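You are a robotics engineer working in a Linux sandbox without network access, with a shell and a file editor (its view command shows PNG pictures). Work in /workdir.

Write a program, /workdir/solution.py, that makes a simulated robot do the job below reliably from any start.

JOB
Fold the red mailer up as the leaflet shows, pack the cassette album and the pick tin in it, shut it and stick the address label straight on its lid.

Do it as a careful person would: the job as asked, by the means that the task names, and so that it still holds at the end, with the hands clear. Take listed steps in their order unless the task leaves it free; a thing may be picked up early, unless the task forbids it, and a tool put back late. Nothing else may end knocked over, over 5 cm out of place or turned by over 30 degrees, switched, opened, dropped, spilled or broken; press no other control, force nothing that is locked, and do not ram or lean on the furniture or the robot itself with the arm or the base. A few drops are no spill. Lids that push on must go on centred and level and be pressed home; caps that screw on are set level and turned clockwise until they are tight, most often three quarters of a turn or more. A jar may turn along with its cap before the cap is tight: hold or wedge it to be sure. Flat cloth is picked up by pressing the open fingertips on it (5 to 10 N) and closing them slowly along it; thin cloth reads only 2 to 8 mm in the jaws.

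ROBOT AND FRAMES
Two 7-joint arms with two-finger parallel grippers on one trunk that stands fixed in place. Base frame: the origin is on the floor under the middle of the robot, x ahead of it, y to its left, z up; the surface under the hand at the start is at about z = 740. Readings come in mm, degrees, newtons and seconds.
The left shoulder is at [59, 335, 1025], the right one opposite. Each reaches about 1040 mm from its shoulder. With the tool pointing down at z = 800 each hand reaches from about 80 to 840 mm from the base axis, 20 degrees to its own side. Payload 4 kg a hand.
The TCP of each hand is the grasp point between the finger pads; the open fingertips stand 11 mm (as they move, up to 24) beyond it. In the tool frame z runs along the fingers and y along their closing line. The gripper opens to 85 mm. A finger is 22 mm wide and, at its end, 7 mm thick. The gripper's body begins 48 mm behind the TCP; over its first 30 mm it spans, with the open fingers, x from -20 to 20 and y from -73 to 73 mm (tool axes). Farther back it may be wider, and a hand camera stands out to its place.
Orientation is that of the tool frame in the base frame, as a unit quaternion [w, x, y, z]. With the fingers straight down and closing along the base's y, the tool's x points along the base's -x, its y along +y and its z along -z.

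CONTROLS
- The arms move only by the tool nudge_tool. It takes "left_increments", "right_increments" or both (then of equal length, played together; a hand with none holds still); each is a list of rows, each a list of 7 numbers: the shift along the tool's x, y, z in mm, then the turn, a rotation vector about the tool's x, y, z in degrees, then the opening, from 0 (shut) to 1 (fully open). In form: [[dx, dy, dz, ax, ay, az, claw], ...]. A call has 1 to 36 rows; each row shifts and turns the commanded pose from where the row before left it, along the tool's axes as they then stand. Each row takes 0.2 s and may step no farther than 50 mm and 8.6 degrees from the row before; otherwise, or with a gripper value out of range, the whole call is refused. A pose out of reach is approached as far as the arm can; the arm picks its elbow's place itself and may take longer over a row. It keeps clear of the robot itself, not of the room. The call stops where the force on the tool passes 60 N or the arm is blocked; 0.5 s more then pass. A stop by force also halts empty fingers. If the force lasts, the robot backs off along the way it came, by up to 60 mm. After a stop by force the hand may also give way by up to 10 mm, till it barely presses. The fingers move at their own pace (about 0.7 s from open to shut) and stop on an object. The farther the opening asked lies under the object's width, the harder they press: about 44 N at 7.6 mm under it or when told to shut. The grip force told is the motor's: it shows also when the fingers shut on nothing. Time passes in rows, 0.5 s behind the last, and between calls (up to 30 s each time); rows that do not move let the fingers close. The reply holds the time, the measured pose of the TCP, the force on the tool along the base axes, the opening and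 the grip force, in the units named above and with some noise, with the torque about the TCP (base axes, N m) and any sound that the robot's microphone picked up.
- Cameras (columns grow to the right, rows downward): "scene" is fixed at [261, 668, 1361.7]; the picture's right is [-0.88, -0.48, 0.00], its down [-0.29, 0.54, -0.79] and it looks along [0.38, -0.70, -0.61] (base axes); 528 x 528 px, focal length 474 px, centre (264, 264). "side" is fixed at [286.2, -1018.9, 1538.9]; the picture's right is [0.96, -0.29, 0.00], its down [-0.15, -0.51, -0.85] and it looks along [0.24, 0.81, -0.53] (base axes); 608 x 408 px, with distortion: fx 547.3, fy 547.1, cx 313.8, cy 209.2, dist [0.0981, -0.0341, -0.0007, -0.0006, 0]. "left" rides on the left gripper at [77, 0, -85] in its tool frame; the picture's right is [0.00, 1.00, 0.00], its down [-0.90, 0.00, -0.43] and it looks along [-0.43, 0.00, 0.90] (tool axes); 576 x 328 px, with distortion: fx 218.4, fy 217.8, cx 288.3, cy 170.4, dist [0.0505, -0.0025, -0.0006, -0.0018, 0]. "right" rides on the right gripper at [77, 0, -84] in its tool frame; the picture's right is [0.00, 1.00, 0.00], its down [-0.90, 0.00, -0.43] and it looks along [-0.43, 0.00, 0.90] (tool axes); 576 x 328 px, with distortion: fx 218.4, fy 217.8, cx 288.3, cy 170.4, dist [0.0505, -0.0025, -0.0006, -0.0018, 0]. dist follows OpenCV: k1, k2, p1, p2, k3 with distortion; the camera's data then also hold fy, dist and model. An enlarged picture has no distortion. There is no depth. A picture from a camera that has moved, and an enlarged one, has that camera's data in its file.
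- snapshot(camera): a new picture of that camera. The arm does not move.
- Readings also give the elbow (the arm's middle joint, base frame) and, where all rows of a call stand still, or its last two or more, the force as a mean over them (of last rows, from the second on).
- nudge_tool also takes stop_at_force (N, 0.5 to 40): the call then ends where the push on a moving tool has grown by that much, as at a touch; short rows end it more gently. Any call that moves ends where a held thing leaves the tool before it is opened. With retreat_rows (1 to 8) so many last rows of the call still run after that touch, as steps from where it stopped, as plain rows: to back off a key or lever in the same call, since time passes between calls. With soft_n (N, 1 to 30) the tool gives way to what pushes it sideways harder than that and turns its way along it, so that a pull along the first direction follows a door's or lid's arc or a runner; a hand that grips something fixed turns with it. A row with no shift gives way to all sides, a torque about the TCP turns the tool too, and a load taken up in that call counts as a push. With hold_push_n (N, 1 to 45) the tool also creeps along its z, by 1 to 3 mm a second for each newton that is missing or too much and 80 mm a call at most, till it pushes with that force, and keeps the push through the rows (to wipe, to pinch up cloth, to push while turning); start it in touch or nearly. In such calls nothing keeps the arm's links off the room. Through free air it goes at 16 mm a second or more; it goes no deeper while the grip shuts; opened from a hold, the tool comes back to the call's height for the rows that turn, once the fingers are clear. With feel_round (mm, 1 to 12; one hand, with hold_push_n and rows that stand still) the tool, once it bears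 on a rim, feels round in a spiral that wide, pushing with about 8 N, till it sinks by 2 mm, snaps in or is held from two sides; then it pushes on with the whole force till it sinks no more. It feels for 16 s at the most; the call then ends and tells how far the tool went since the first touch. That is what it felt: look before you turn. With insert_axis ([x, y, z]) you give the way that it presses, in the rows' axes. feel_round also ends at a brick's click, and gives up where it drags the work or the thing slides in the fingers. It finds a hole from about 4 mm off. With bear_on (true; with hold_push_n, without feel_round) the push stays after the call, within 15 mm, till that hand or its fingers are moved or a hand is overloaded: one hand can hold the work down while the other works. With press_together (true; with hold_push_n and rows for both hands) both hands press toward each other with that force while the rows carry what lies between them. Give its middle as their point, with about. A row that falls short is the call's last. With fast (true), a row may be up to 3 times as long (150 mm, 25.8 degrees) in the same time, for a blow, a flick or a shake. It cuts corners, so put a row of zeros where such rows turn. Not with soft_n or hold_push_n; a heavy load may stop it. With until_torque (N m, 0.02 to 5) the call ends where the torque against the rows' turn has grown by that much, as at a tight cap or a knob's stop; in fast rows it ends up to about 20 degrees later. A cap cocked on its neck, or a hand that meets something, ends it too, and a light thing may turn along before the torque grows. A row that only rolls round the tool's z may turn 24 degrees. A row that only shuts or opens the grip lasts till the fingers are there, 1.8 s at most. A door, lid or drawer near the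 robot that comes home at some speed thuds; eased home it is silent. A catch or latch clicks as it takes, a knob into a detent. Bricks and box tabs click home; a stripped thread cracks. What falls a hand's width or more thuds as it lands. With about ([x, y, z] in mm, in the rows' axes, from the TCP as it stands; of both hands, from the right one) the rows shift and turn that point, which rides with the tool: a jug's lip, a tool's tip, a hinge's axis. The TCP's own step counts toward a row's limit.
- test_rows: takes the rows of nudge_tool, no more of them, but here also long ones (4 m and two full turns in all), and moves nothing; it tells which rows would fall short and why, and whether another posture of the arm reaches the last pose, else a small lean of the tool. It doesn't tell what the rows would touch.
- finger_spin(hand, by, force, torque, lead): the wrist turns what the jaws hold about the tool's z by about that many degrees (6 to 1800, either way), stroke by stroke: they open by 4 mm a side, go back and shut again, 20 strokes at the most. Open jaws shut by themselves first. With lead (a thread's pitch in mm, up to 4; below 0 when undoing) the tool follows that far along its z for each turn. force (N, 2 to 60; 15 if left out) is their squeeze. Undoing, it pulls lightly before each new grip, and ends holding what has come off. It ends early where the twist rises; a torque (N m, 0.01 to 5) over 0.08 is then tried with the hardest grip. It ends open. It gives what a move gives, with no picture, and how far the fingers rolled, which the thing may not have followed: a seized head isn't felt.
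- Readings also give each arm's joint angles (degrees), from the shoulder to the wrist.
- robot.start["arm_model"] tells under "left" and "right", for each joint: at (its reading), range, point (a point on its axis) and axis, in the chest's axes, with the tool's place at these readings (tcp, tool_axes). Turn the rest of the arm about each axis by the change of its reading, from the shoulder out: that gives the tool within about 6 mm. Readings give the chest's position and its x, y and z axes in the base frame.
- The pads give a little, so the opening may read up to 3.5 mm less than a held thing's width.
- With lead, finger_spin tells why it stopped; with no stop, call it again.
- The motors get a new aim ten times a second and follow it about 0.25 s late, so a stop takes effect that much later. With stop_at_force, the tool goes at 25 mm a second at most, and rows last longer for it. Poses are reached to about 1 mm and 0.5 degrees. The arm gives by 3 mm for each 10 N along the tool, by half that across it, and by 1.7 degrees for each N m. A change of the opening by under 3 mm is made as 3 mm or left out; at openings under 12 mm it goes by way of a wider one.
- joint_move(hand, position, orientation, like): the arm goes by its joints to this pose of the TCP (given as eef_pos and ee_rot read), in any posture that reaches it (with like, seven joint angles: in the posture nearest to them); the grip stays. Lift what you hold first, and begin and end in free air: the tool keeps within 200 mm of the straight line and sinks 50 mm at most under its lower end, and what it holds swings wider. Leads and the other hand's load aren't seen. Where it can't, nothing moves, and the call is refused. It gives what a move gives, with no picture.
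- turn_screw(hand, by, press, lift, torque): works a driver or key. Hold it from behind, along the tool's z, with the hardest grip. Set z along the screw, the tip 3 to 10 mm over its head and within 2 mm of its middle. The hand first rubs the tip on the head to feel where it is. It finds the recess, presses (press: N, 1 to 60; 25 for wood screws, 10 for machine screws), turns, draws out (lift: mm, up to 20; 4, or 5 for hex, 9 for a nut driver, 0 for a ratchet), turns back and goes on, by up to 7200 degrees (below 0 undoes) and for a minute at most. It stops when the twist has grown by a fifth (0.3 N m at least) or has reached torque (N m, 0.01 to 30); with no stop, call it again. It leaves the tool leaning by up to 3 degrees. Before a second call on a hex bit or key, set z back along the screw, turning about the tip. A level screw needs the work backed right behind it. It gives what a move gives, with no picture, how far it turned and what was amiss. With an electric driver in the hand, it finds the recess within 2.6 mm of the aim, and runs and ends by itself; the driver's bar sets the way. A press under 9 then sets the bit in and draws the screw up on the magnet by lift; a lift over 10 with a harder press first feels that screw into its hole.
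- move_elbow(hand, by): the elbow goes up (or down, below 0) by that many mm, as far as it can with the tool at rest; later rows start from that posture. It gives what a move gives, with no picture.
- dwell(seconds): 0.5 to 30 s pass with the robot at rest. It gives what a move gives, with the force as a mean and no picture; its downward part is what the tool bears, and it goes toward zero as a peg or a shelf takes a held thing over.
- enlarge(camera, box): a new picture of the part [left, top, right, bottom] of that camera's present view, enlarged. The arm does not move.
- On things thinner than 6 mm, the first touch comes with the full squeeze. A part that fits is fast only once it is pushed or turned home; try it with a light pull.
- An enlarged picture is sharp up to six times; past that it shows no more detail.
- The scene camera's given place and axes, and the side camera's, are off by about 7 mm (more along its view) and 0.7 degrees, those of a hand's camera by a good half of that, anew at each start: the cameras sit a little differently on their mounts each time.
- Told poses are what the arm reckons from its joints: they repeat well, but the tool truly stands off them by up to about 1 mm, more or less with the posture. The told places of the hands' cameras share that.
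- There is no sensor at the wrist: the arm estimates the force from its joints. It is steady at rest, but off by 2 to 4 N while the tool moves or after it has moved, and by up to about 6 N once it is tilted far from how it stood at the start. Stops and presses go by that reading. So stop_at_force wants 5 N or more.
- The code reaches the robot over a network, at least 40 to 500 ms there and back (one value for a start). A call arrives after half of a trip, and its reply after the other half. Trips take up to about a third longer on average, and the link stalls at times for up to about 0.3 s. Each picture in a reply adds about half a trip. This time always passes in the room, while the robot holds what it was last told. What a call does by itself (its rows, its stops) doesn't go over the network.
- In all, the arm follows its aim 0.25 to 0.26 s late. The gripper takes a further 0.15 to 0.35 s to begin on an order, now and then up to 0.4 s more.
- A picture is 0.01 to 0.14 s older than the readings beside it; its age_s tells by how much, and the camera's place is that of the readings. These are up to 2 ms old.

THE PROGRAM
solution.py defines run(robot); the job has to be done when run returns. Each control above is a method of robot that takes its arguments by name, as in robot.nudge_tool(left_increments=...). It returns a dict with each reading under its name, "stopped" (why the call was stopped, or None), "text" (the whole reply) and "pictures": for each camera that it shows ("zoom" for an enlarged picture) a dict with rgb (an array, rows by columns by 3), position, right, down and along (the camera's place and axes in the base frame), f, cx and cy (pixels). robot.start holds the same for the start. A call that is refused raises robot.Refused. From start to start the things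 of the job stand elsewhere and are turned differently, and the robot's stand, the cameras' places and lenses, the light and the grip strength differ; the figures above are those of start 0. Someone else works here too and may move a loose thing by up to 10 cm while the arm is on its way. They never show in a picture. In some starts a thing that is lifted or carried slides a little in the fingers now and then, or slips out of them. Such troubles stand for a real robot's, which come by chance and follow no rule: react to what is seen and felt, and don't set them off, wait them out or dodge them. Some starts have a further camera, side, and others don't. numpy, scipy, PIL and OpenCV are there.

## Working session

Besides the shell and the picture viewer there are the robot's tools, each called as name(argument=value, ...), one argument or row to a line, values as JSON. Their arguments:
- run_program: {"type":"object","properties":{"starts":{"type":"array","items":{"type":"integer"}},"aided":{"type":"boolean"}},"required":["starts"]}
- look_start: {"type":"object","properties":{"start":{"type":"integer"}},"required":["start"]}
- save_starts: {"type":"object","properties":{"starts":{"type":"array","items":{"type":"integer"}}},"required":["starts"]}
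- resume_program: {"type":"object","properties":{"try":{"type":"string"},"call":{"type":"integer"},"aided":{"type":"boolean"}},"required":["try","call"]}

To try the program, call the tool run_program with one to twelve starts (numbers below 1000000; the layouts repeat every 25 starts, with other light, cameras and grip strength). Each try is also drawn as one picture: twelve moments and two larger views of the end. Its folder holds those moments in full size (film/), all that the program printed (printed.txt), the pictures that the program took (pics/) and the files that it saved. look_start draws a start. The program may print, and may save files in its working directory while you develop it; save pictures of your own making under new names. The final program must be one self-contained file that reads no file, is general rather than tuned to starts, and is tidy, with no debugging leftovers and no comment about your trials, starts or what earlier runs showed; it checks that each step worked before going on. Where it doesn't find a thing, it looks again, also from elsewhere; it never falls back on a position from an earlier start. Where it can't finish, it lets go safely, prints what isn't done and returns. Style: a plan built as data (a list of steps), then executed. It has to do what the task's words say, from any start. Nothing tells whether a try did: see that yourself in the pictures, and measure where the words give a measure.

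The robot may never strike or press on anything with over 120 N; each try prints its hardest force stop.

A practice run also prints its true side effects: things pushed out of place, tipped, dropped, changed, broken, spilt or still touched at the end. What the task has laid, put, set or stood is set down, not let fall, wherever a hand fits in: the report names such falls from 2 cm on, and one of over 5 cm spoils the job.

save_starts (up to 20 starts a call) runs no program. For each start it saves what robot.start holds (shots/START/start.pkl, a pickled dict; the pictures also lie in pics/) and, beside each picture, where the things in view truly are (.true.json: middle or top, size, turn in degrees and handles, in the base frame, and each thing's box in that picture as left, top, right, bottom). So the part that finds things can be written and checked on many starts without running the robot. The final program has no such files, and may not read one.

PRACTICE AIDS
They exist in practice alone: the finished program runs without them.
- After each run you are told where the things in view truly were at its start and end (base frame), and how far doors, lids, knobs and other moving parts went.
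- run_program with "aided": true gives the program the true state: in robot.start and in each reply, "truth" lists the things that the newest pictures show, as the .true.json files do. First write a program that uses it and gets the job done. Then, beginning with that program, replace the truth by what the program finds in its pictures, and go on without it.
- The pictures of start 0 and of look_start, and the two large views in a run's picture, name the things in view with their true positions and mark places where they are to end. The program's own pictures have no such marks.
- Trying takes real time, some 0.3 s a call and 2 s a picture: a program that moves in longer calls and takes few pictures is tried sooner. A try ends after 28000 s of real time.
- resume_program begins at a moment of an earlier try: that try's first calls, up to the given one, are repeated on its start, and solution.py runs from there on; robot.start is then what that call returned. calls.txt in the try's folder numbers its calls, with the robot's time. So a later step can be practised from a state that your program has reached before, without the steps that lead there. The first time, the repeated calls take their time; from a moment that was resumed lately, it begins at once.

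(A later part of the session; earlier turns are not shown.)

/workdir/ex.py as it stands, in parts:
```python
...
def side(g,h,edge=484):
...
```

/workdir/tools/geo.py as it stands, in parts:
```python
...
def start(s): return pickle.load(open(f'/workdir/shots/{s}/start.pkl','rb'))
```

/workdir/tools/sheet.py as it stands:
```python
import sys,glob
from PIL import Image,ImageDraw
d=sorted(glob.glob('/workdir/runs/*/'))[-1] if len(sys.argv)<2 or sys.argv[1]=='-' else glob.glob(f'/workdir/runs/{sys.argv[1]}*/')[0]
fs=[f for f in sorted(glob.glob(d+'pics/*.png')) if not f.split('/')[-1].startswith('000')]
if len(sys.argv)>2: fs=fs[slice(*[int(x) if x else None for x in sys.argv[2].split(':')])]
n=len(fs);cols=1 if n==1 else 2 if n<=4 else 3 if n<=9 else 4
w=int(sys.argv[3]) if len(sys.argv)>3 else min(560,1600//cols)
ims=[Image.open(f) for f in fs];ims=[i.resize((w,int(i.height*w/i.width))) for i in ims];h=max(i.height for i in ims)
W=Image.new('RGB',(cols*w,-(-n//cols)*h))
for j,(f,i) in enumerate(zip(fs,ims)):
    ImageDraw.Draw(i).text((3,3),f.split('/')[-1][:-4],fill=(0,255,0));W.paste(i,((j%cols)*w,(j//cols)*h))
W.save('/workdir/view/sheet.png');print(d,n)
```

View /workdir/view/sheet.png

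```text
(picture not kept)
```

```bash
mkdir -p /workdir/src && cd /workdir && cat > src/a_base.py <<'E'
"""Folds the red mailer, packs the cassette and the tin, shuts the lid and sticks the label on it.

Lengths are in mm, angles in degrees.  The mailer's own frame has its origin under the middle of
its floor, u toward the lid, v to the left and z up.
"""
import re
from collections import namedtuple

import cv2
import numpy as np
from scipy.spatial.transform import Rotation

X, Y, Z = np.eye(3)
TABLE = 740.0
SIDE = {'left': 1, 'right': -1}
OTHER = {'left': 'right', 'right': 'left'}


class Failed(Exception):
    """A step did not work."""


# ---------------------------------------------------------------------------------------------
# Geometry
# ---------------------------------------------------------------------------------------------

def vec(*values):
    return np.array(values, float)


def unit(v):
    return np.asarray(v, float) / np.linalg.norm(v)


def skew(v):
    return np.array([[0, -v[2], v[1]], [v[2], 0, -v[0]], [-v[1], v[0], 0]], float)


def rot(axis, degrees):
    k, a = skew(axis), np.radians(degrees)
    return np.eye(3) + np.sin(a) * k + (1 - np.cos(a)) * k @ k


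def turn_between(a, b):
    """Rotation vector, in the axes of a, that turns a into b."""
    return Rotation.from_matrix(a.T @ b).as_rotvec(degrees=True)


def turned(rotvec):
    return Rotation.from_rotvec(rotvec, degrees=True).as_matrix()


def wrap(degrees, period=360):
    return (degrees + period / 2) % period - period / 2


def aim(z, x):
    """Tool axes from the direction of the fingers and of the camera's side."""
    return np.column_stack([x, np.cross(z, x), z])


class Frame:
    """A place and axes."""

    def __init__(self, origin=(0, 0, 0), axes=np.eye(3)):
        self.origin, self.axes = np.asarray(origin, float), axes

    def __call__(self, points):
        return np.asarray(points, float) @ self.axes.T + self.origin

    def __mul__(self, other):
        if isinstance(other, Frame):
            return Frame(self(other.origin), self.axes @ other.axes)
        return Pose(self(other.tip), self.axes @ other.axes, other.gap)

    def local(self, points):
        return (np.asarray(points, float) - self.origin) @ self.axes


def on_table(x, y, yaw=0.0):
    return Frame((x, y, TABLE), rot(Z, yaw))


def hinge(point, axis, degrees):
    axes = rot(axis, degrees)
    return Frame(point - axes @ point, axes)


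# ---------------------------------------------------------------------------------------------
# The hands and arms
# ---------------------------------------------------------------------------------------------

DOWN = aim(-Z, -X)
CAMERA = vec(77, 0, -85)
FINGERTIP = np.array([[a * 11, b * 7, 0] for a in (1, -1) for b in (1, -1)]
                     + [[a * 8, b * 13, -6.5] for a in (1, -1) for b in (1, -1)], float)


def finger_length(gap):
    """How far the fingertips stand beyond the TCP at this opening."""
    return np.sqrt(57.5 ** 2 - (gap / 2 - 5.6) ** 2) - 33.0


class Pose(namedtuple('Pose', 'tip axes gap', defaults=[0.0])):
    """A hand: the point between its fingertips, its axes and its opening."""

    @property
    def tcp(self):
        return self.tip - self.axes[:, 2] * finger_length(self.gap)

    def moved(self, *shift):
        return self._replace(tip=self.tip + vec(*shift))

    def backed(self, distance):
        return self._replace(tip=self.tip - self.axes[:, 2] * distance)

    def opened(self, gap):
        return self._replace(gap=gap)

    def towards(self, other, t):
        return Pose(self.tip + (other.tip - self.tip) * t,
                    self.axes @ turned(turn_between(self.axes, other.axes) * t),
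                    self.gap + (other.gap - self.gap) * t)

    def steps_to(self, other, mm, deg):
        far = max(np.linalg.norm(other.tcp - self.tcp) / mm,
                  np.linalg.norm(turn_between(self.axes, other.axes)) / deg)
        return max(1, int(np.ceil(far - 1e-6)))


def lean(hand, out=0.0, forward=0.0, camera=0.0):
    """Tool axes with the wrist leaning out to the hand's own side and the fingers pointing forward.

    The camera is on the robot's side at camera = 0 and on the inner side at 90.
    """
    s = SIDE[hand]
    return rot(Y, -forward) @ rot(X, -s * out) @ rot(Z, s * camera) @ DOWN


def touching(axes, point, direction):
    """Shut fingers that just touch a surface at a point, pushing in a direction."""
    return Pose(point - direction * max(FINGERTIP @ axes.T @ direction), axes)


def watching(point, axes, distance, gap=85.0):
    """A hand whose camera has a point in the middle of its free view."""
    ray = rot(Y, -12) @ Z
    return Pose(point - axes @ (CAMERA + distance * ray - finger_length(gap) * Z), axes, gap)


def hand_balls(pose):
    """Balls (x, y, z, radius) that enclose a hand and its wrist."""
    half = pose.gap / 2
    balls = [(x, s * (half + 5), z, 9) for s in (1, -1) for x in (-5, 5) for z in (-7, -18, -29, -40)]
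    balls += [(x, s * y, z, r) for s in (1, -1) for x in (-6, 6) for y, z, r in
              ((half + 8, -52, 15), (half * 0.7 + 22, -66, 15), (half * 0.5 + 37, -80, 15),
               (half * 0.25 + 50, -92, 15), (half * 0.4 + 12, -78, 15), (40, -106, 18))]
    balls += [(0, 0, -102, 26), (0, 0, -130, 42), (-38, 0, -130, 26), (45, 0, -140, 26),
              (78, 0, -120, 26), (55, -22, -185, 28), (55, 22, -185, 28)]
    balls += [(0, 0, z, 48) for z in range(-170, -340, -40)]
    balls = np.array(balls, float)
    return np.column_stack([Frame(pose.tip, pose.axes)(balls[:, :3]), balls[:, 3]])


def along_path(path, mm=25.0, deg=7.0):
    poses = [path[0]]
    for a, b in zip(path, path[1:]):
        n = a.steps_to(b, mm, deg)
        poses += [a.towards(b, k / n) for k in range(1, n + 1)]
    return poses


class Arm:
    """Kinematics of one arm, for many postures at once."""

    def __init__(self, hand, start):
        model = start['arm_model'][hand]
        chest = Frame(start['chest position'], np.array(start['chest axes']).T)
        self.side = SIDE[hand]
        self.zero = np.array(model['at'])
        self.low, self.high = np.array(model['range']).T
        self.points = chest(model['point'])
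        self.axes = np.array([chest.axes @ unit(a) for a in model['axis']])
        self.tool = chest * Frame(model['tcp'], np.array(model['tool_axes']).T)

    def forward(self, q):
        """TCP, tool axes, joint places and joint axes."""
        angles = np.radians(q - self.zero)[:, :, None, None]
        r, t = np.tile(np.eye(3), (len(q), 1, 1)), np.zeros((len(q), 3))
        places, axes = [], []
        for i, (point, axis) in enumerate(zip(self.points, self.axes)):
            places.append(r @ point + t)
            axes.append(r @ axis)
            k = skew(axis)
            r = r @ (np.eye(3) + np.sin(angles[:, i]) * k + (1 - np.cos(angles[:, i])) * (k @ k))
            t = places[-1] - r @ point
        return r @ self.tool.origin + t, r @ self.tool.axes, np.stack(places, 1), np.stack(axes, 1)

    def solve(self, q, pose, rounds):
        """Postures near q that reach a pose, and by how much each misses it."""
        goal = pose.tcp
        for _ in range(rounds):
            tcp, r, places, axes = self.forward(q)
            error = np.hstack([(goal - tcp) / 300,
                               Rotation.from_matrix(pose.axes @ r.transpose(0, 2, 1)).as_rotvec()])
            jac = np.concatenate([np.cross(axes, tcp[:, None] - places) / 300, axes], 2)
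            normal = jac.transpose(0, 2, 1) @ jac + 1e-3 * np.eye(6)
            step = (jac @ np.linalg.solve(normal, error[..., None]))[..., 0]
            step /= np.maximum(1, np.abs(step).max(1, keepdims=True) / 0.3)
            q = np.clip(q + np.degrees(step), self.low, self.high)
        return q, np.linalg.norm(error, axis=1) * 300

    def postures(self, pose):
        """Many different postures, elbow up, that reach a pose."""
        seeds = np.random.default_rng(0).uniform(self.low, self.high, (80, 7)) * [.35, 0, .6, .7, .8, .7, .9]
        q, miss = self.solve(seeds + [0, 60, 0, 0, 0, 0, 0], pose, 50)
        return q[(miss < 1) & (q[:, 1] > 0)]

    def links(self, q):
        """Points along the upper arm and the forearm."""
        places = self.forward(q)[2]
        t = np.linspace(0, 1, 7)[None, :, None]
        return np.concatenate([places[:, a, None] * (1 - t) + places[:, b, None] * t
                               for a, b in ((1, 3), (3, 5))], 1)

    def ease(self, q, poses, other):
        """How easily each posture follows the poses: about the degrees that its joints have to spare."""
        worst = np.full(len(q), 30.0)
        for pose in poses:
            q, miss = self.solve(q, pose, 4)
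            links = self.links(q)
            elbow = links[:, 6]
            apart = np.linalg.norm(links[:, 4:, None] - other[:, :3], axis=3) - other[:, 3] - 48
            worst = np.min([worst, np.minimum(q - self.low, self.high - q).min(1), np.abs(q[:, 5]) + 5,
                            (elbow[:, 2] - TABLE - 140) / 5, 33 - 3 * miss, 5 + apart.min((1, 2)) / 3,
                            (elbow[:, 1] * self.side + np.maximum(elbow[:, 0] - 100, 0)) / 5], axis=0)
        return worst


class Rig:
    """The robot, moved by poses of its fingertips."""

    def __init__(self, robot):
        self.robot = robot
        self.reply = robot.start
        self.arms = {hand: Arm(hand, robot.start) for hand in SIDE}
        self.told = {hand: self.measured(hand) for hand in SIDE}
        self.heard = ''

    def note(self, reply):
        self.reply = reply
        self.heard += reply['text']
        return reply

    def gap(self, hand):
        return self.reply[hand + '_finger_gap']

    def force(self, hand):
        return np.array(self.reply[hand + '_ft_force'])

    def joints(self, hand):
        return np.array([self.reply[hand + '_joint angles']], float)

    def measured(self, hand, gap=None):
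        gap = np.clip(self.gap(hand), 0, 85) if gap is None else gap
        w, x, y, z = self.reply[hand + '_ee_rot']
        axes = Rotation.from_quat([x, y, z, w]).as_matrix()
        return Pose(self.reply[hand + '_eef_pos'] + axes[:, 2] * finger_length(gap), axes, gap)

    def balls(self, hand):
        links = self.arms[hand].links(self.joints(hand))[0]
        return np.vstack([hand_balls(self.measured(hand)), np.column_stack([links, np.full(len(links), 58)])])

    def wait(self, seconds):
        self.note(self.robot.dwell(seconds=seconds))

    def rows(self, goals, mm, deg):
        """Poses of both hands, row by row, from where they are through the goals."""
        rows, now = [], self.told
        for goal in goals:
            n = max(now[hand].steps_to(goal[hand], mm, deg) for hand in SIDE)
            rows += [{hand: now[hand].towards(goal[hand], k / n) for hand in SIDE} for k in range(1, n + 1)]
            now = goal
        return rows

    def increments(self, hand, rows):
        poses = [self.told[hand]] + [row[hand] for row in rows]
        return [[*(a.axes.T @ (b.tcp - a.tcp)).tolist(), *turn_between(a.axes, b.axes).tolist(),
                 float(np.clip(b.gap / 85, 0, 1))] for a, b in zip(poses, poses[1:])]

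    def move(self, paths, mm=40.0, deg=8.0, **options):
        """Moves the hands in step along their paths.  Returns why they were stopped, if they were."""
        goals = [{hand: paths[hand][min(i, len(paths[hand]) - 1)] if hand in paths else self.told[hand]
                  for hand in SIDE} for i in range(max(map(len, paths.values())))]
        rows, hands = self.rows(goals, mm, deg), list(paths)
        for _ in range(30):
            part = rows[:36]
            sent = {hand + '_increments': self.increments(hand, part) for hand in hands}
            stopped = self.note(self.robot.nudge_tool(**sent, **options))['stopped']
            if not stopped:
                self.told, rows = dict(part[-1]), rows[36:]
                if not rows:
                    break
                continue
            row = re.search(r'row (\d+)', stopped)
            done = min(int(row.group(1)), len(part)) if row else 1
            self.told = {hand: self.measured(hand, part[done - 1][hand].gap) for hand in SIDE}
            if 'left the tool' not in stopped:
                break
            rows, hands = self.rows(rows[done - 1:done], min(mm, 8), deg) + rows[done:], list(SIDE)
        return stopped

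    def swing(self, hand, pose, posture):
        """Goes to a pose by the joints; both ends must be high above the table."""
        x, y, z, w = Rotation.from_matrix(pose.axes).as_quat().tolist()
        pose = pose.opened(self.told[hand].gap)
        self.note(self.robot.joint_move(hand=hand, position=pose.tcp.tolist(), orientation=[w, x, y, z],
                                        like=posture.tolist()))
        self.told[hand] = self.measured(hand, pose.gap) if self.reply['stopped'] else pose

    def home(self, hand, axes=None, gap=None):
        """A pose high up on the hand's own side."""
        axes = lean(hand, 15) if axes is None else axes
        tip = vec(440, SIDE[hand] * 330, TABLE + 310) + axes[:, 2] * [170, 110, 0]
        return Pose(tip, axes, self.told[hand].gap if gap is None else gap)

    def ease(self, hand, path, postures=None):
        postures = self.joints(hand) if postures is None else postures
        return self.arms[hand].ease(postures, along_path(path, 50, 12), self.balls(OTHER[hand]))

    def prepare(self, hand, path):
        """Brings a free hand to the start of a path, in a posture that suits all of the path."""
        now, home = self.told[hand], self.home(hand, path[0].axes, path[0].gap)
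        height = max(now.tip[2], path[0].tip[2])
        over = [Pose(vec(*pose.tip[:2], height), pose.axes, pose.gap) for pose in (now, path[0])]
        direct = self.ease(hand, [now] + over + path)[0]
        if direct < 15:
            postures = self.arms[hand].postures(home)
            if not len(postures):
                raise Failed('the arm has no posture for this')
            ease = self.ease(hand, [home] + path, postures)
            best = np.argmax(ease - np.abs(postures - self.joints(hand)).max(1) / 40)
            if ease[best] > direct + 2:
                self.move({hand: [self.home(hand, now.axes)]})
                self.swing(hand, home, postures[best])
                over = [home]
        self.move({hand: over + [path[0]]})
E
cat > solution.py <<'E'
import sys,time,pickle
sys.path[:0]=['/workdir/src']
from a_base import *
def run(robot):
    t0=time.time();g=Rig(robot);shots=[]
    def shot(cam,**k):
        r=g.note(robot.snapshot(camera=cam));shots.append(dict(cam=cam,pic=r['pictures'][cam],balls=np.vstack([g.balls(h) for h in SIDE]),truth=r.get('truth')))
    C=vec(670,0,TABLE)
    g.move({h:[g.home(h,gap=85)] for h in SIDE});print(list(g.reply.get('pictures',{})),time.time()-t0)
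    for h in SIDE: shot(h)
    for cam in ('scene','side'):
        if cam in robot.start['pictures']: shot(cam)
    print('shots',time.time()-t0)
    for h in SIDE:
        ps=[watching(C,lean(h,25,5,0),400),watching(C,lean(h,40,10,90),360),watching(C,lean(h,10,20,-45),380)]
        for p in ps:
            g.prepare(h,[p]);shot(h);print(h,g.joints(h).round(),np.linalg.norm(g.measured(h).tip-p.tip).round(1),g.reply['time_s'],round(time.time()-t0,1))
        g.prepare(h,[g.home(h)])
    pickle.dump(shots,open('shots.pkl','wb'))
E
```

```text
(no output)
```

run_program(
  starts=[5,6,18,14],
  aided=true,
)

```text
start 5: the program crashed; ended at 3 s after 2 calls; force stops 0; side effects: none; picture: runs/066_start5/film.png
truly, at the start (base frame, mm): red mailer middle [637.0, -169.0, 741.0], turned -76.0 degrees; cassette album middle [853.0, 137.0, 774.0], turned -51.0 degrees; red mailer inside top [641.0, -168.0, 743.0], turned -76.0 degrees; pick tin middle [598.0, 176.0, 750.0], turned -96.0 degrees; address label middle [745.0, -376.0, 816.0], turned -109.0 degrees; red mailer right front ear middle [587.0, -293.0, 741.0], turned to -0.0 degrees (shut 90.0, open 0.0); red mailer right inner wall middle [678.0, -335.0, 741.0], turned to 0.0 degrees (shut 90.0, open 0.0); red mailer right wall top middle [672.0, -307.0, 741.0], turned to 0.0 degrees (shut 90.0, open 0.0); red mailer right outer wall middle [665.0, -279.0, 741.0], turned to -0.0 degrees (shut 90.0, open 0.0); red mailer front wall middle [560.0, -188.0, 741.0], turned to 0.0 degrees (shut 90.0, open 0.0); red mailer left inner wall middle [596.0, -2.0, 741.0], turned to 0.0 degrees (shut 90.0, open 0.0); red mailer left wall top middle [603.0, -30.0, 741.0], turned to 0.0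 degrees (shut 90.0, open 0.0); red mailer left front ear middle [535.0, -82.0, 741.0], turned to -0.0 degrees (shut 90.0, open 0.0); red mailer left outer wall middle [610.0, -58.0, 741.0], turned to -0.0 degrees (shut 90.0, open 0.0); red mailer right back ear middle [739.0, -255.0, 741.0], turned to 0.0 degrees (shut 90.0, open 0.0); label feeder middle [795.0, -393.0, 777.0], turned -109.0 degrees
truly, at the end (base frame, mm): red mailer middle [637.0, -169.0, 741.0], turned -76.0 degrees; cassette album middle [853.0, 137.0, 774.0], turned -51.0 degrees; red mailer inside top [641.0, -168.0, 743.0], turned -76.0 degrees; pick tin middle [598.0, 176.0, 750.0], turned -96.0 degrees; address label middle [745.0, -376.0, 816.0], turned -109.0 degrees; red mailer right front ear middle [587.0, -293.0, 741.0], turned to -0.0 degrees (shut 90.0, open 0.0); red mailer front wall middle [560.0, -188.0, 741.0], turned to 0.0 degrees (shut 90.0, open 0.0); red mailer right outer wall middle [665.0, -279.0, 741.0], turned to -0.0 degrees (shut 90.0, open 0.0); red mailer right wall top middle [672.0, -307.0, 741.0], turned to 0.0 degrees (shut 90.0, open 0.0); red mailer right inner wall middle [678.0, -335.0, 741.0], turned to 0.0 degrees (shut 90.0, open 0.0); red mailer left front ear middle [535.0, -82.0, 741.0], turned to -0.0 degrees (shut 90.0, open 0.0); red mailer left outer wall middle [610.0, -58.0, 741.0], turned to -0.0 degrees (shut 90.0, open 0.0); red mailer right back ear middle [739.0, -255.0, 741.0], turned to 0.0 degrees (shut 90.0, open 0.0); red mailer back wall middle [715.0, -149.0, 741.0], turned to -0.0 degrees (shut 90.0, open 0.0)
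truly, parts that move: red mailer right front ear turns from 90 (shut) to 0 (open) degrees: -0 at the start, -0 to -0 on the way, -0 at the end; red mailer right inner wall turns from 90 (shut) to 0 (open) degrees: 0 at the start, 0 to 0 on the way, 0 at the end; red mailer right wall top turns from 90 (shut) to 0 (open) degrees: 0 at the start, 0 to 0 on the way, 0 at the end; red mailer right outer wall turns from 90 (shut) to 0 (open) degrees: -0 at the start, -0 to -0 on the way, -0 at the end; red mailer front wall turns from 90 (shut) to 0 (open) degrees: 0 at the start, 0 to 0 on the way, 0 at the end; red mailer left inner wall turns from 90 (shut) to 0 (open) degrees: 0 at the start, 0 to 0 on the way, 0 at the end; red mailer left wall top turns from 90 (shut) to 0 (open) degrees: 0 at the start, 0 to 0 on the way, 0 at the end; red mailer left front ear turns from 90 (shut) to 0 (open) degrees: -0 at the start, -0 to -0 on the way, -0 at the end
[] 1.42311429977417
Traceback (most recent call last):
  File "solution.py", line 10, in run
    for h in SIDE: shot(h)
                   ~~~~^^^
  File "solution.py", line 7, in shot
    r=g.note(robot.snapshot(camera=cam));shots.append(dict(cam=cam,pic=r['pictures'][cam],balls=np.vstack([g.balls(h) for h in SIDE]),truth=r.get('truth')))
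                                                                                                           ~~~~~~~^^^
  File "/workdir/src/a_base.py", line 271, in balls
    links = self.arms[hand].links(self.joints(hand))[0]
                                  ~~~~~~~~~~~^^^^^^
  File "/workdir/src/a_base.py", line 262, in joints
    return np.array([self.reply[hand + '_joint angles']], float)
                     ~~~~~~~~~~^^^^^^^^^^^^^^^^^^^^^^^^
KeyError: 'left_joint angles'

start 6: the program crashed; ended at 2 s after 2 calls; force stops 0; side effects: none; picture: runs/066_start6/film.png
truly, at the start (base frame, mm): red mailer middle [622.0, 0.0, 741.0], turned -103.0 degrees; cassette album middle [755.0, 170.0, 774.0], turned -77.0 degrees; red mailer inside top [626.0, -1.0, 743.0], turned -103.0 degrees; pick tin middle [731.0, 318.0, 750.0], turned -82.0 degrees; address label middle [770.0, -359.0, 816.0], turned -112.0 degrees; red mailer right inner wall middle [585.0, -167.0, 741.0], turned to 0.0 degrees (shut 90.0, open 0.0); red mailer right front ear middle [522.0, -89.0, 741.0], turned to -0.0 degrees (shut 90.0, open 0.0); red mailer right wall top middle [591.0, -140.0, 741.0], turned to 0.0 degrees (shut 90.0, open 0.0); red mailer right outer wall middle [597.0, -112.0, 741.0], turned to -0.0 degrees (shut 90.0, open 0.0); red mailer left front ear middle [570.0, 122.0, 741.0], turned to -0.0 degrees (shut 90.0, open 0.0); red mailer left inner wall middle [660.0, 167.0, 741.0], turned to 0.0 degrees (shut 90.0, open 0.0); red mailer right back ear middle [675.0, -123.0, 741.0], turned to 0.0 degrees (shut 90.0, open 0.0); red mailer left wall top middle [654.0, 139.0, 741.0], turned to 0.0 degrees (shut 90.0, open 0.0); red mailer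 left outer wall middle [647.0, 111.0, 741.0], turned to -0.0 degrees (shut 90.0, open 0.0); red mailer front wall middle [545.0, 17.0, 741.0], turned to -0.0 degrees (shut 90.0, open 0.0); red mailer back wall middle [700.0, -18.0, 741.0], turned to -0.0 degrees (shut 90.0, open 0.0)
truly, at the end (base frame, mm): red mailer middle [622.0, 0.0, 741.0], turned -103.0 degrees; cassette album middle [755.0, 170.0, 774.0], turned -77.0 degrees; red mailer inside top [626.0, -1.0, 743.0], turned -103.0 degrees; pick tin middle [731.0, 318.0, 750.0], turned -82.0 degrees; address label middle [770.0, -359.0, 816.0], turned -112.0 degrees; red mailer right inner wall middle [585.0, -167.0, 741.0], turned to 0.0 degrees (shut 90.0, open 0.0); red mailer right wall top middle [591.0, -140.0, 741.0], turned to 0.0 degrees (shut 90.0, open 0.0); red mailer left front ear middle [570.0, 122.0, 741.0], turned to -0.0 degrees (shut 90.0, open 0.0); red mailer right front ear middle [522.0, -89.0, 741.0], turned to -0.0 degrees (shut 90.0, open 0.0); red mailer right outer wall middle [597.0, -112.0, 741.0], turned to -0.0 degrees (shut 90.0, open 0.0); red mailer left inner wall middle [660.0, 167.0, 741.0], turned to 0.0 degrees (shut 90.0, open 0.0); red mailer left wall top middle [654.0, 139.0, 741.0], turned to 0.0 degrees (shut 90.0, open 0.0); red mailer left outer wall middle [647.0, 111.0, 741.0], turned to -0.0 degrees (shut 90.0, open 0.0); red mailer right back ear middle [675.0, -123.0, 741.0], turned to 0.0 degrees (shut 90.0, open 0.0); red mailer front wall middle [545.0, 17.0, 741.0], turned to -0.0 degrees (shut 90.0, open 0.0)
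truly, parts that move: red mailer right inner wall turns from 90 (shut) to 0 (open) degrees: 0 at the start, 0 to 0 on the way, 0 at the end; red mailer right front ear turns from 90 (shut) to 0 (open) degrees: -0 at the start, -0 to -0 on the way, -0 at the end; red mailer right wall top turns from 90 (shut) to 0 (open) degrees: 0 at the start, 0 to 0 on the way, 0 at the end; red mailer right outer wall turns from 90 (shut) to 0 (open) degrees: -0 at the start, -0 to -0 on the way, -0 at the end; red mailer left front ear turns from 90 (shut) to 0 (open) degrees: -0 at the start, -0 to -0 on the way, -0 at the end; red mailer left inner wall turns from 90 (shut) to 0 (open) degrees: 0 at the start, 0 to 0 on the way, 0 at the end; red mailer right back ear turns from 90 (shut) to 0 (open) degrees: 0 at the start, 0 to 0 on the way, 0 at the end; red mailer left wall top turns from 90 (shut) to 0 (open) degrees: 0 at the start, 0 to 0 on the way, 0 at the end
[] 1.0233862400054932
Traceback (most recent call last):
  File "solution.py", line 10, in run
    for h in SIDE: shot(h)
                   ~~~~^^^
  File "solution.py", line 7, in shot
    r=g.note(robot.snapshot(camera=cam));shots.append(dict(cam=cam,pic=r['pictures'][cam],balls=np.vstack([g.balls(h) for h in SIDE]),truth=r.get('truth')))
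                                                                                                           ~~~~~~~^^^
  File "/workdir/src/a_base.py", line 271, in balls
    links = self.arms[hand].links(self.joints(hand))[0]
                                  ~~~~~~~~~~~^^^^^^
  File "/workdir/src/a_base.py", line 262, in joints
    return np.array([self.reply[hand + '_joint angles']], float)
                     ~~~~~~~~~~^^^^^^^^^^^^^^^^^^^^^^^^
KeyError: 'left_joint angles'

start 18: the program crashed; ended at 2 s after 2 calls; force stops 0; side effects: none; picture: runs/066_start18/film.png
truly, at the start (base frame, mm): red mailer middle [626.0, -30.0, 741.0], turned -74.0 degrees; cassette album middle [781.0, 236.0, 774.0], turned -110.0 degrees; red mailer inside top [629.0, -29.0, 743.0], turned -74.0 degrees; pick tin middle [542.0, 293.0, 750.0], turned -101.0 degrees; address label middle [571.0, -350.0, 816.0], turned -76.0 degrees; label feeder middle [623.0, -338.0, 777.0], turned -76.0 degrees; red mailer left inner wall middle [578.0, 134.0, 741.0], turned to 0.0 degrees (shut 90.0, open 0.0); red mailer right front ear middle [581.0, -156.0, 741.0], turned to -0.0 degrees (shut 90.0, open 0.0); red mailer left wall top middle [586.0, 107.0, 741.0], turned to 0.0 degrees (shut 90.0, open 0.0); red mailer left front ear middle [520.0, 52.0, 741.0], turned to -0.0 degrees (shut 90.0, open 0.0); red mailer left outer wall middle [594.0, 79.0, 741.0], turned to -0.0 degrees (shut 90.0, open 0.0); red mailer right inner wall middle [673.0, -194.0, 741.0], turned to 0.0 degrees (shut 90.0, open 0.0); red mailer right wall top middle [665.0, -167.0, 741.0], turned to 0.0 degrees (shut 90.0, open 0.0); red mailer right outer wall middle [657.0,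 -139.0, 741.0], turned to -0.0 degrees (shut 90.0, open 0.0); red mailer front wall middle [549.0, -52.0, 741.0], turned to 0.0 degrees (shut 90.0, open 0.0); red mailer left back ear middle [670.0, 96.0, 741.0], turned to 0.0 degrees (shut 90.0, open 0.0)
truly, at the end (base frame, mm): red mailer middle [626.0, -30.0, 741.0], turned -74.0 degrees; cassette album middle [781.0, 236.0, 774.0], turned -110.0 degrees; red mailer inside top [629.0, -29.0, 743.0], turned -74.0 degrees; pick tin middle [542.0, 293.0, 750.0], turned -101.0 degrees; address label middle [571.0, -350.0, 816.0], turned -76.0 degrees; label feeder middle [623.0, -338.0, 777.0], turned -76.0 degrees; red mailer right front ear middle [581.0, -156.0, 741.0], turned to -0.0 degrees (shut 90.0, open 0.0); red mailer left inner wall middle [578.0, 134.0, 741.0], turned to 0.0 degrees (shut 90.0, open 0.0); red mailer left wall top middle [586.0, 107.0, 741.0], turned to 0.0 degrees (shut 90.0, open 0.0); red mailer right inner wall middle [673.0, -194.0, 741.0], turned to 0.0 degrees (shut 90.0, open 0.0); red mailer left front ear middle [520.0, 52.0, 741.0], turned to -0.0 degrees (shut 90.0, open 0.0); red mailer right wall top middle [665.0, -167.0, 741.0], turned to 0.0 degrees (shut 90.0, open 0.0); red mailer left outer wall middle [594.0, 79.0, 741.0], turned to -0.0 degrees (shut 90.0, open 0.0); red mailer right outer wall middle [657.0, -139.0, 741.0], turned to -0.0 degrees (shut 90.0, open 0.0); red mailer front wall middle [549.0, -52.0, 741.0], turned to 0.0 degrees (shut 90.0, open 0.0); red mailer left back ear middle [670.0, 96.0, 741.0], turned to 0.0 degrees (shut 90.0, open 0.0)
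truly, parts that move: red mailer left inner wall turns from 90 (shut) to 0 (open) degrees: 0 at the start, 0 to 0 on the way, 0 at the end; red mailer right front ear turns from 90 (shut) to 0 (open) degrees: -0 at the start, -0 to -0 on the way, -0 at the end; red mailer left wall top turns from 90 (shut) to 0 (open) degrees: 0 at the start, 0 to 0 on the way, 0 at the end; red mailer left front ear turns from 90 (shut) to 0 (open) degrees: -0 at the start, -0 to -0 on the way, -0 at the end; red mailer left outer wall turns from 90 (shut) to 0 (open) degrees: -0 at the start, -0 to -0 on the way, -0 at the end; red mailer right inner wall turns from 90 (shut) to 0 (open) degrees: 0 at the start, 0 to 0 on the way, 0 at the end; red mailer right wall top turns from 90 (shut) to 0 (open) degrees: 0 at the start, 0 to 0 on the way, 0 at the end; red mailer right outer wall turns from 90 (shut) to 0 (open) degrees: -0 at the start, -0 to -0 on the way, -0 at the end
[] 0.9471683502197266
Traceback (most recent call last):
  File "solution.py", line 10, in run
    for h in SIDE: shot(h)
                   ~~~~^^^
  File "solution.py", line 7, in shot
    r=g.note(robot.snapshot(camera=cam));shots.append(dict(cam=cam,pic=r['pictures'][cam],balls=np.vstack([g.balls(h) for h in SIDE]),truth=r.get('truth')))
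                                                                                                           ~~~~~~~^^^
  File "/workdir/src/a_base.py", line 271, in balls
    links = self.arms[hand].links(self.joints(hand))[0]
                                  ~~~~~~~~~~~^^^^^^
  File "/workdir/src/a_base.py", line 262, in joints
    return np.array([self.reply[hand + '_joint angles']], float)
                     ~~~~~~~~~~^^^^^^^^^^^^^^^^^^^^^^^^
KeyError: 'left_joint angles'

start 14: the program crashed; ended at 2 s after 2 calls; force stops 0; side effects: none; picture: runs/066_start14/film.png
truly, at the start (base frame, mm): red mailer middle [613.0, -23.0, 741.0], turned -115.0 degrees; cassette album middle [729.0, 234.0, 774.0], turned -83.0 degrees; red mailer inside top [616.0, -25.0, 743.0], turned -115.0 degrees; pick tin middle [545.0, 286.0, 750.0], turned -88.0 degrees; address label middle [788.0, -247.0, 816.0], turned -114.0 degrees; red mailer right inner wall middle [542.0, -179.0, 741.0], turned to 0.0 degrees (shut 90.0, open 0.0); red mailer right wall top middle [553.0, -153.0, 741.0], turned to 0.0 degrees (shut 90.0, open 0.0); red mailer right outer wall middle [565.0, -127.0, 741.0], turned to -0.0 degrees (shut 90.0, open 0.0); red mailer right front ear middle [497.0, -89.0, 741.0], turned to -0.0 degrees (shut 90.0, open 0.0); red mailer right back ear middle [639.0, -154.0, 741.0], turned to 0.0 degrees (shut 90.0, open 0.0); red mailer left front ear middle [587.0, 108.0, 741.0], turned to -0.0 degrees (shut 90.0, open 0.0); red mailer front wall middle [541.0, 10.0, 741.0], turned to 0.0 degrees (shut 90.0, open 0.0); red mailer right lid wing middle [717.0, -176.0, 741.0], turned to 0.0 degrees (shut 90.0, open 0.0); red mailer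 back wall middle [685.0, -56.0, 741.0], turned to -0.0 degrees (shut 90.0, open 0.0); red mailer left inner wall middle [684.0, 133.0, 741.0], turned to 0.0 degrees (shut 90.0, open 0.0); red mailer left wall top middle [672.0, 107.0, 741.0], turned to 0.0 degrees (shut 90.0, open 0.0)
truly, at the end (base frame, mm): red mailer middle [613.0, -23.0, 741.0], turned -115.0 degrees; cassette album middle [729.0, 234.0, 774.0], turned -83.0 degrees; red mailer inside top [616.0, -25.0, 743.0], turned -115.0 degrees; pick tin middle [545.0, 286.0, 750.0], turned -88.0 degrees; address label middle [788.0, -247.0, 816.0], turned -114.0 degrees; red mailer right inner wall middle [542.0, -179.0, 741.0], turned to 0.0 degrees (shut 90.0, open 0.0); red mailer right wall top middle [553.0, -153.0, 741.0], turned to 0.0 degrees (shut 90.0, open 0.0); red mailer right outer wall middle [565.0, -127.0, 741.0], turned to -0.0 degrees (shut 90.0, open 0.0); red mailer right front ear middle [497.0, -89.0, 741.0], turned to -0.0 degrees (shut 90.0, open 0.0); red mailer left front ear middle [587.0, 108.0, 741.0], turned to -0.0 degrees (shut 90.0, open 0.0); red mailer right back ear middle [639.0, -154.0, 741.0], turned to 0.0 degrees (shut 90.0, open 0.0); red mailer left inner wall middle [684.0, 133.0, 741.0], turned to 0.0 degrees (shut 90.0, open 0.0); red mailer left wall top middle [672.0, 107.0, 741.0], turned to 0.0 degrees (shut 90.0, open 0.0); red mailer right lid wing middle [717.0, -176.0, 741.0], turned to 0.0 degrees (shut 90.0, open 0.0); red mailer front wall middle [541.0, 10.0, 741.0], turned to 0.0 degrees (shut 90.0, open 0.0); red mailer left outer wall middle [660.0, 81.0, 741.0], turned to -0.0 degrees (shut 90.0, open 0.0)
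truly, parts that move: red mailer right inner wall turns from 90 (shut) to 0 (open) degrees: 0 at the start, 0 to 0 on the way, 0 at the end; red mailer right wall top turns from 90 (shut) to 0 (open) degrees: 0 at the start, 0 to 0 on the way, 0 at the end; red mailer right outer wall turns from 90 (shut) to 0 (open) degrees: -0 at the start, -0 to -0 on the way, -0 at the end; red mailer right front ear turns from 90 (shut) to 0 (open) degrees: -0 at the start, -0 to -0 on the way, -0 at the end; red mailer right back ear turns from 90 (shut) to 0 (open) degrees: 0 at the start, 0 to 0 on the way, 0 at the end; red mailer left front ear turns from 90 (shut) to 0 (open) degrees: -0 at the start, -0 to -0 on the way, -0 at the end; red mailer front wall turns from 90 (shut) to 0 (open) degrees: 0 at the start, 0 to 0 on the way, 0 at the end; red mailer right lid wing turns from 90 (shut) to 0 (open) degrees: 0 at the start, 0 to 0 on the way, 0 at the end
[] 1.013045072555542
Traceback (most recent call last):
  File "solution.py", line 10, in run
    for h in SIDE: shot(h)
                   ~~~~^^^
  File "solution.py", line 7, in shot
    r=g.note(robot.snapshot(camera=cam));shots.append(dict(cam=cam,pic=r['pictures'][cam],balls=np.vstack([g.balls(h) for h in SIDE]),truth=r.get('truth')))
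                                                                                                           ~~~~~~~^^^
  File "/workdir/src/a_base.py", line 271, in balls
    links = self.arms[hand].links(self.joints(hand))[0]
                                  ~~~~~~~~~~~^^^^^^
  File "/workdir/src/a_base.py", line 262, in joints
    return np.array([self.reply[hand + '_joint angles']], float)
                     ~~~~~~~~~~^^^^^^^^^^^^^^^^^^^^^^^^
KeyError: 'left_joint angles'
```

```bash
ls /workdir/runs | tail -4
```

```text
066_start14
066_start18
066_start5
066_start6
```

```bash
cd /workdir && sed -i 's/r=g.note(robot.snapshot(camera=cam))/r=robot.snapshot(camera=cam)/' solution.py
```

```text
(no output)
```

run_program(
  starts=[5],
  aided=true,
)

```text
start 5: the program ran to its end; ended at 54 s after 23 calls; force stops 0; side effects: none; picture: runs/067_start5/film.png
truly, at the start (base frame, mm): red mailer middle [637.0, -169.0, 741.0], turned -76.0 degrees; cassette album middle [853.0, 137.0, 774.0], turned -51.0 degrees; red mailer inside top [641.0, -168.0, 743.0], turned -76.0 degrees; pick tin middle [598.0, 176.0, 750.0], turned -96.0 degrees; address label middle [745.0, -376.0, 816.0], turned -109.0 degrees; red mailer right front ear middle [587.0, -293.0, 741.0], turned to -0.0 degrees (shut 90.0, open 0.0); red mailer right inner wall middle [678.0, -335.0, 741.0], turned to 0.0 degrees (shut 90.0, open 0.0); red mailer right wall top middle [672.0, -307.0, 741.0], turned to 0.0 degrees (shut 90.0, open 0.0); red mailer right outer wall middle [665.0, -279.0, 741.0], turned to -0.0 degrees (shut 90.0, open 0.0); red mailer front wall middle [560.0, -188.0, 741.0], turned to 0.0 degrees (shut 90.0, open 0.0); red mailer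 left inner wall middle [596.0, -2.0, 741.0], turned to 0.0 degrees (shut 90.0, open 0.0); red mailer left wall top middle [603.0, -30.0, 741.0], turned to 0.0 degrees (shut 90.0, open 0.0); red mailer left front ear middle [535.0, -82.0, 741.0], turned to -0.0 degrees (shut 90.0, open 0.0); red mailer left outer wall middle [610.0, -58.0, 741.0], turned to -0.0 degrees (shut 90.0, open 0.0); red mailer right back ear middle [739.0, -255.0, 741.0], turned to 0.0 degrees (shut 90.0, open 0.0); label feeder middle [795.0, -393.0, 777.0], turned -109.0 degrees
truly, at the end (base frame, mm): red mailer middle [637.0, -169.0, 741.0], turned -76.0 degrees; cassette album middle [853.0, 137.0, 774.0], turned -51.0 degrees; red mailer inside top [641.0, -168.0, 743.0], turned -76.0 degrees; pick tin middle [598.0, 176.0, 750.0], turned -96.0 degrees; address label middle [745.0, -376.0, 816.0], turned -109.0 degrees; red mailer right front ear middle [587.0, -293.0, 741.0], turned to -0.0 degrees (shut 90.0, open 0.0); red mailer front wall middle [560.0, -188.0, 741.0], turned to 0.0 degrees (shut 90.0, open 0.0); red mailer right outer wall middle [665.0, -279.0, 741.0], turned to -0.0 degrees (shut 90.0, open 0.0); red mailer right wall top middle [672.0, -307.0, 741.0], turned to 0.0 degrees (shut 90.0, open 0.0); red mailer right inner wall middle [678.0, -335.0, 741.0], turned to 0.0 degrees (shut 90.0, open 0.0); red mailer left front ear middle [535.0, -82.0, 741.0], turned to -0.0 degrees (shut 90.0, open 0.0); red mailer left outer wall middle [610.0, -58.0, 741.0], turned to -0.0 degrees (shut 90.0, open 0.0); red mailer right back ear middle [739.0, -255.0, 741.0], turned to 0.0 degrees (shut 90.0, open 0.0); red mailer back wall middle [715.0, -149.0, 741.0], turned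 to -0.0 degrees (shut 90.0, open 0.0)
truly, parts that move: red mailer right front ear turns from 90 (shut) to 0 (open) degrees: -0 at the start, -0 to -0 on the way, -0 at the end; red mailer right inner wall turns from 90 (shut) to 0 (open) degrees: 0 at the start, 0 to 0 on the way, 0 at the end; red mailer right wall top turns from 90 (shut) to 0 (open) degrees: 0 at the start, 0 to 0 on the way, 0 at the end; red mailer right outer wall turns from 90 (shut) to 0 (open) degrees: -0 at the start, -0 to -0 on the way, -0 at the end; red mailer front wall turns from 90 (shut) to 0 (open) degrees: 0 at the start, 0 to 0 on the way, 0 at the end; red mailer left inner wall turns from 90 (shut) to 0 (open) degrees: 0 at the start, 0 to 0 on the way, 0 at the end; red mailer left wall top turns from 90 (shut) to 0 (open) degrees: 0 at the start, 0 to 0 on the way, 0 at the end; red mailer left front ear turns from 90 (shut) to 0 (open) degrees: -0 at the start, -0 to -0 on the way, -0 at the end
[] 1.495581865310669
shots 4.319016695022583
left [[-21.  57. -79.  63.  40.  76. 142.]] 0.9 11.9 9.7
left [[-36.  59. -66.  81.  17.  50.  78.]] 0.7 16.4 12.7
left [[-11.  48. -79.  85.  62.  69. 155.]] 0.9 22.7 19.3
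right [[ -22.   59.  -84.   64. -135.  -78.  -41.]] 0.6 39.8 29.7
right [[ -38.   65.  -77.   81. -149.  -53. -112.]] 0.4 44.1 32.8
right [[ -11.   52.  -87.   86. -111.  -75.  -29.]] 0.3 49.7 36.7
```

```bash
cd /workdir; python3 tools/sheet.py - : 480
```

```text
/workdir/runs/067_start5/ 10
```

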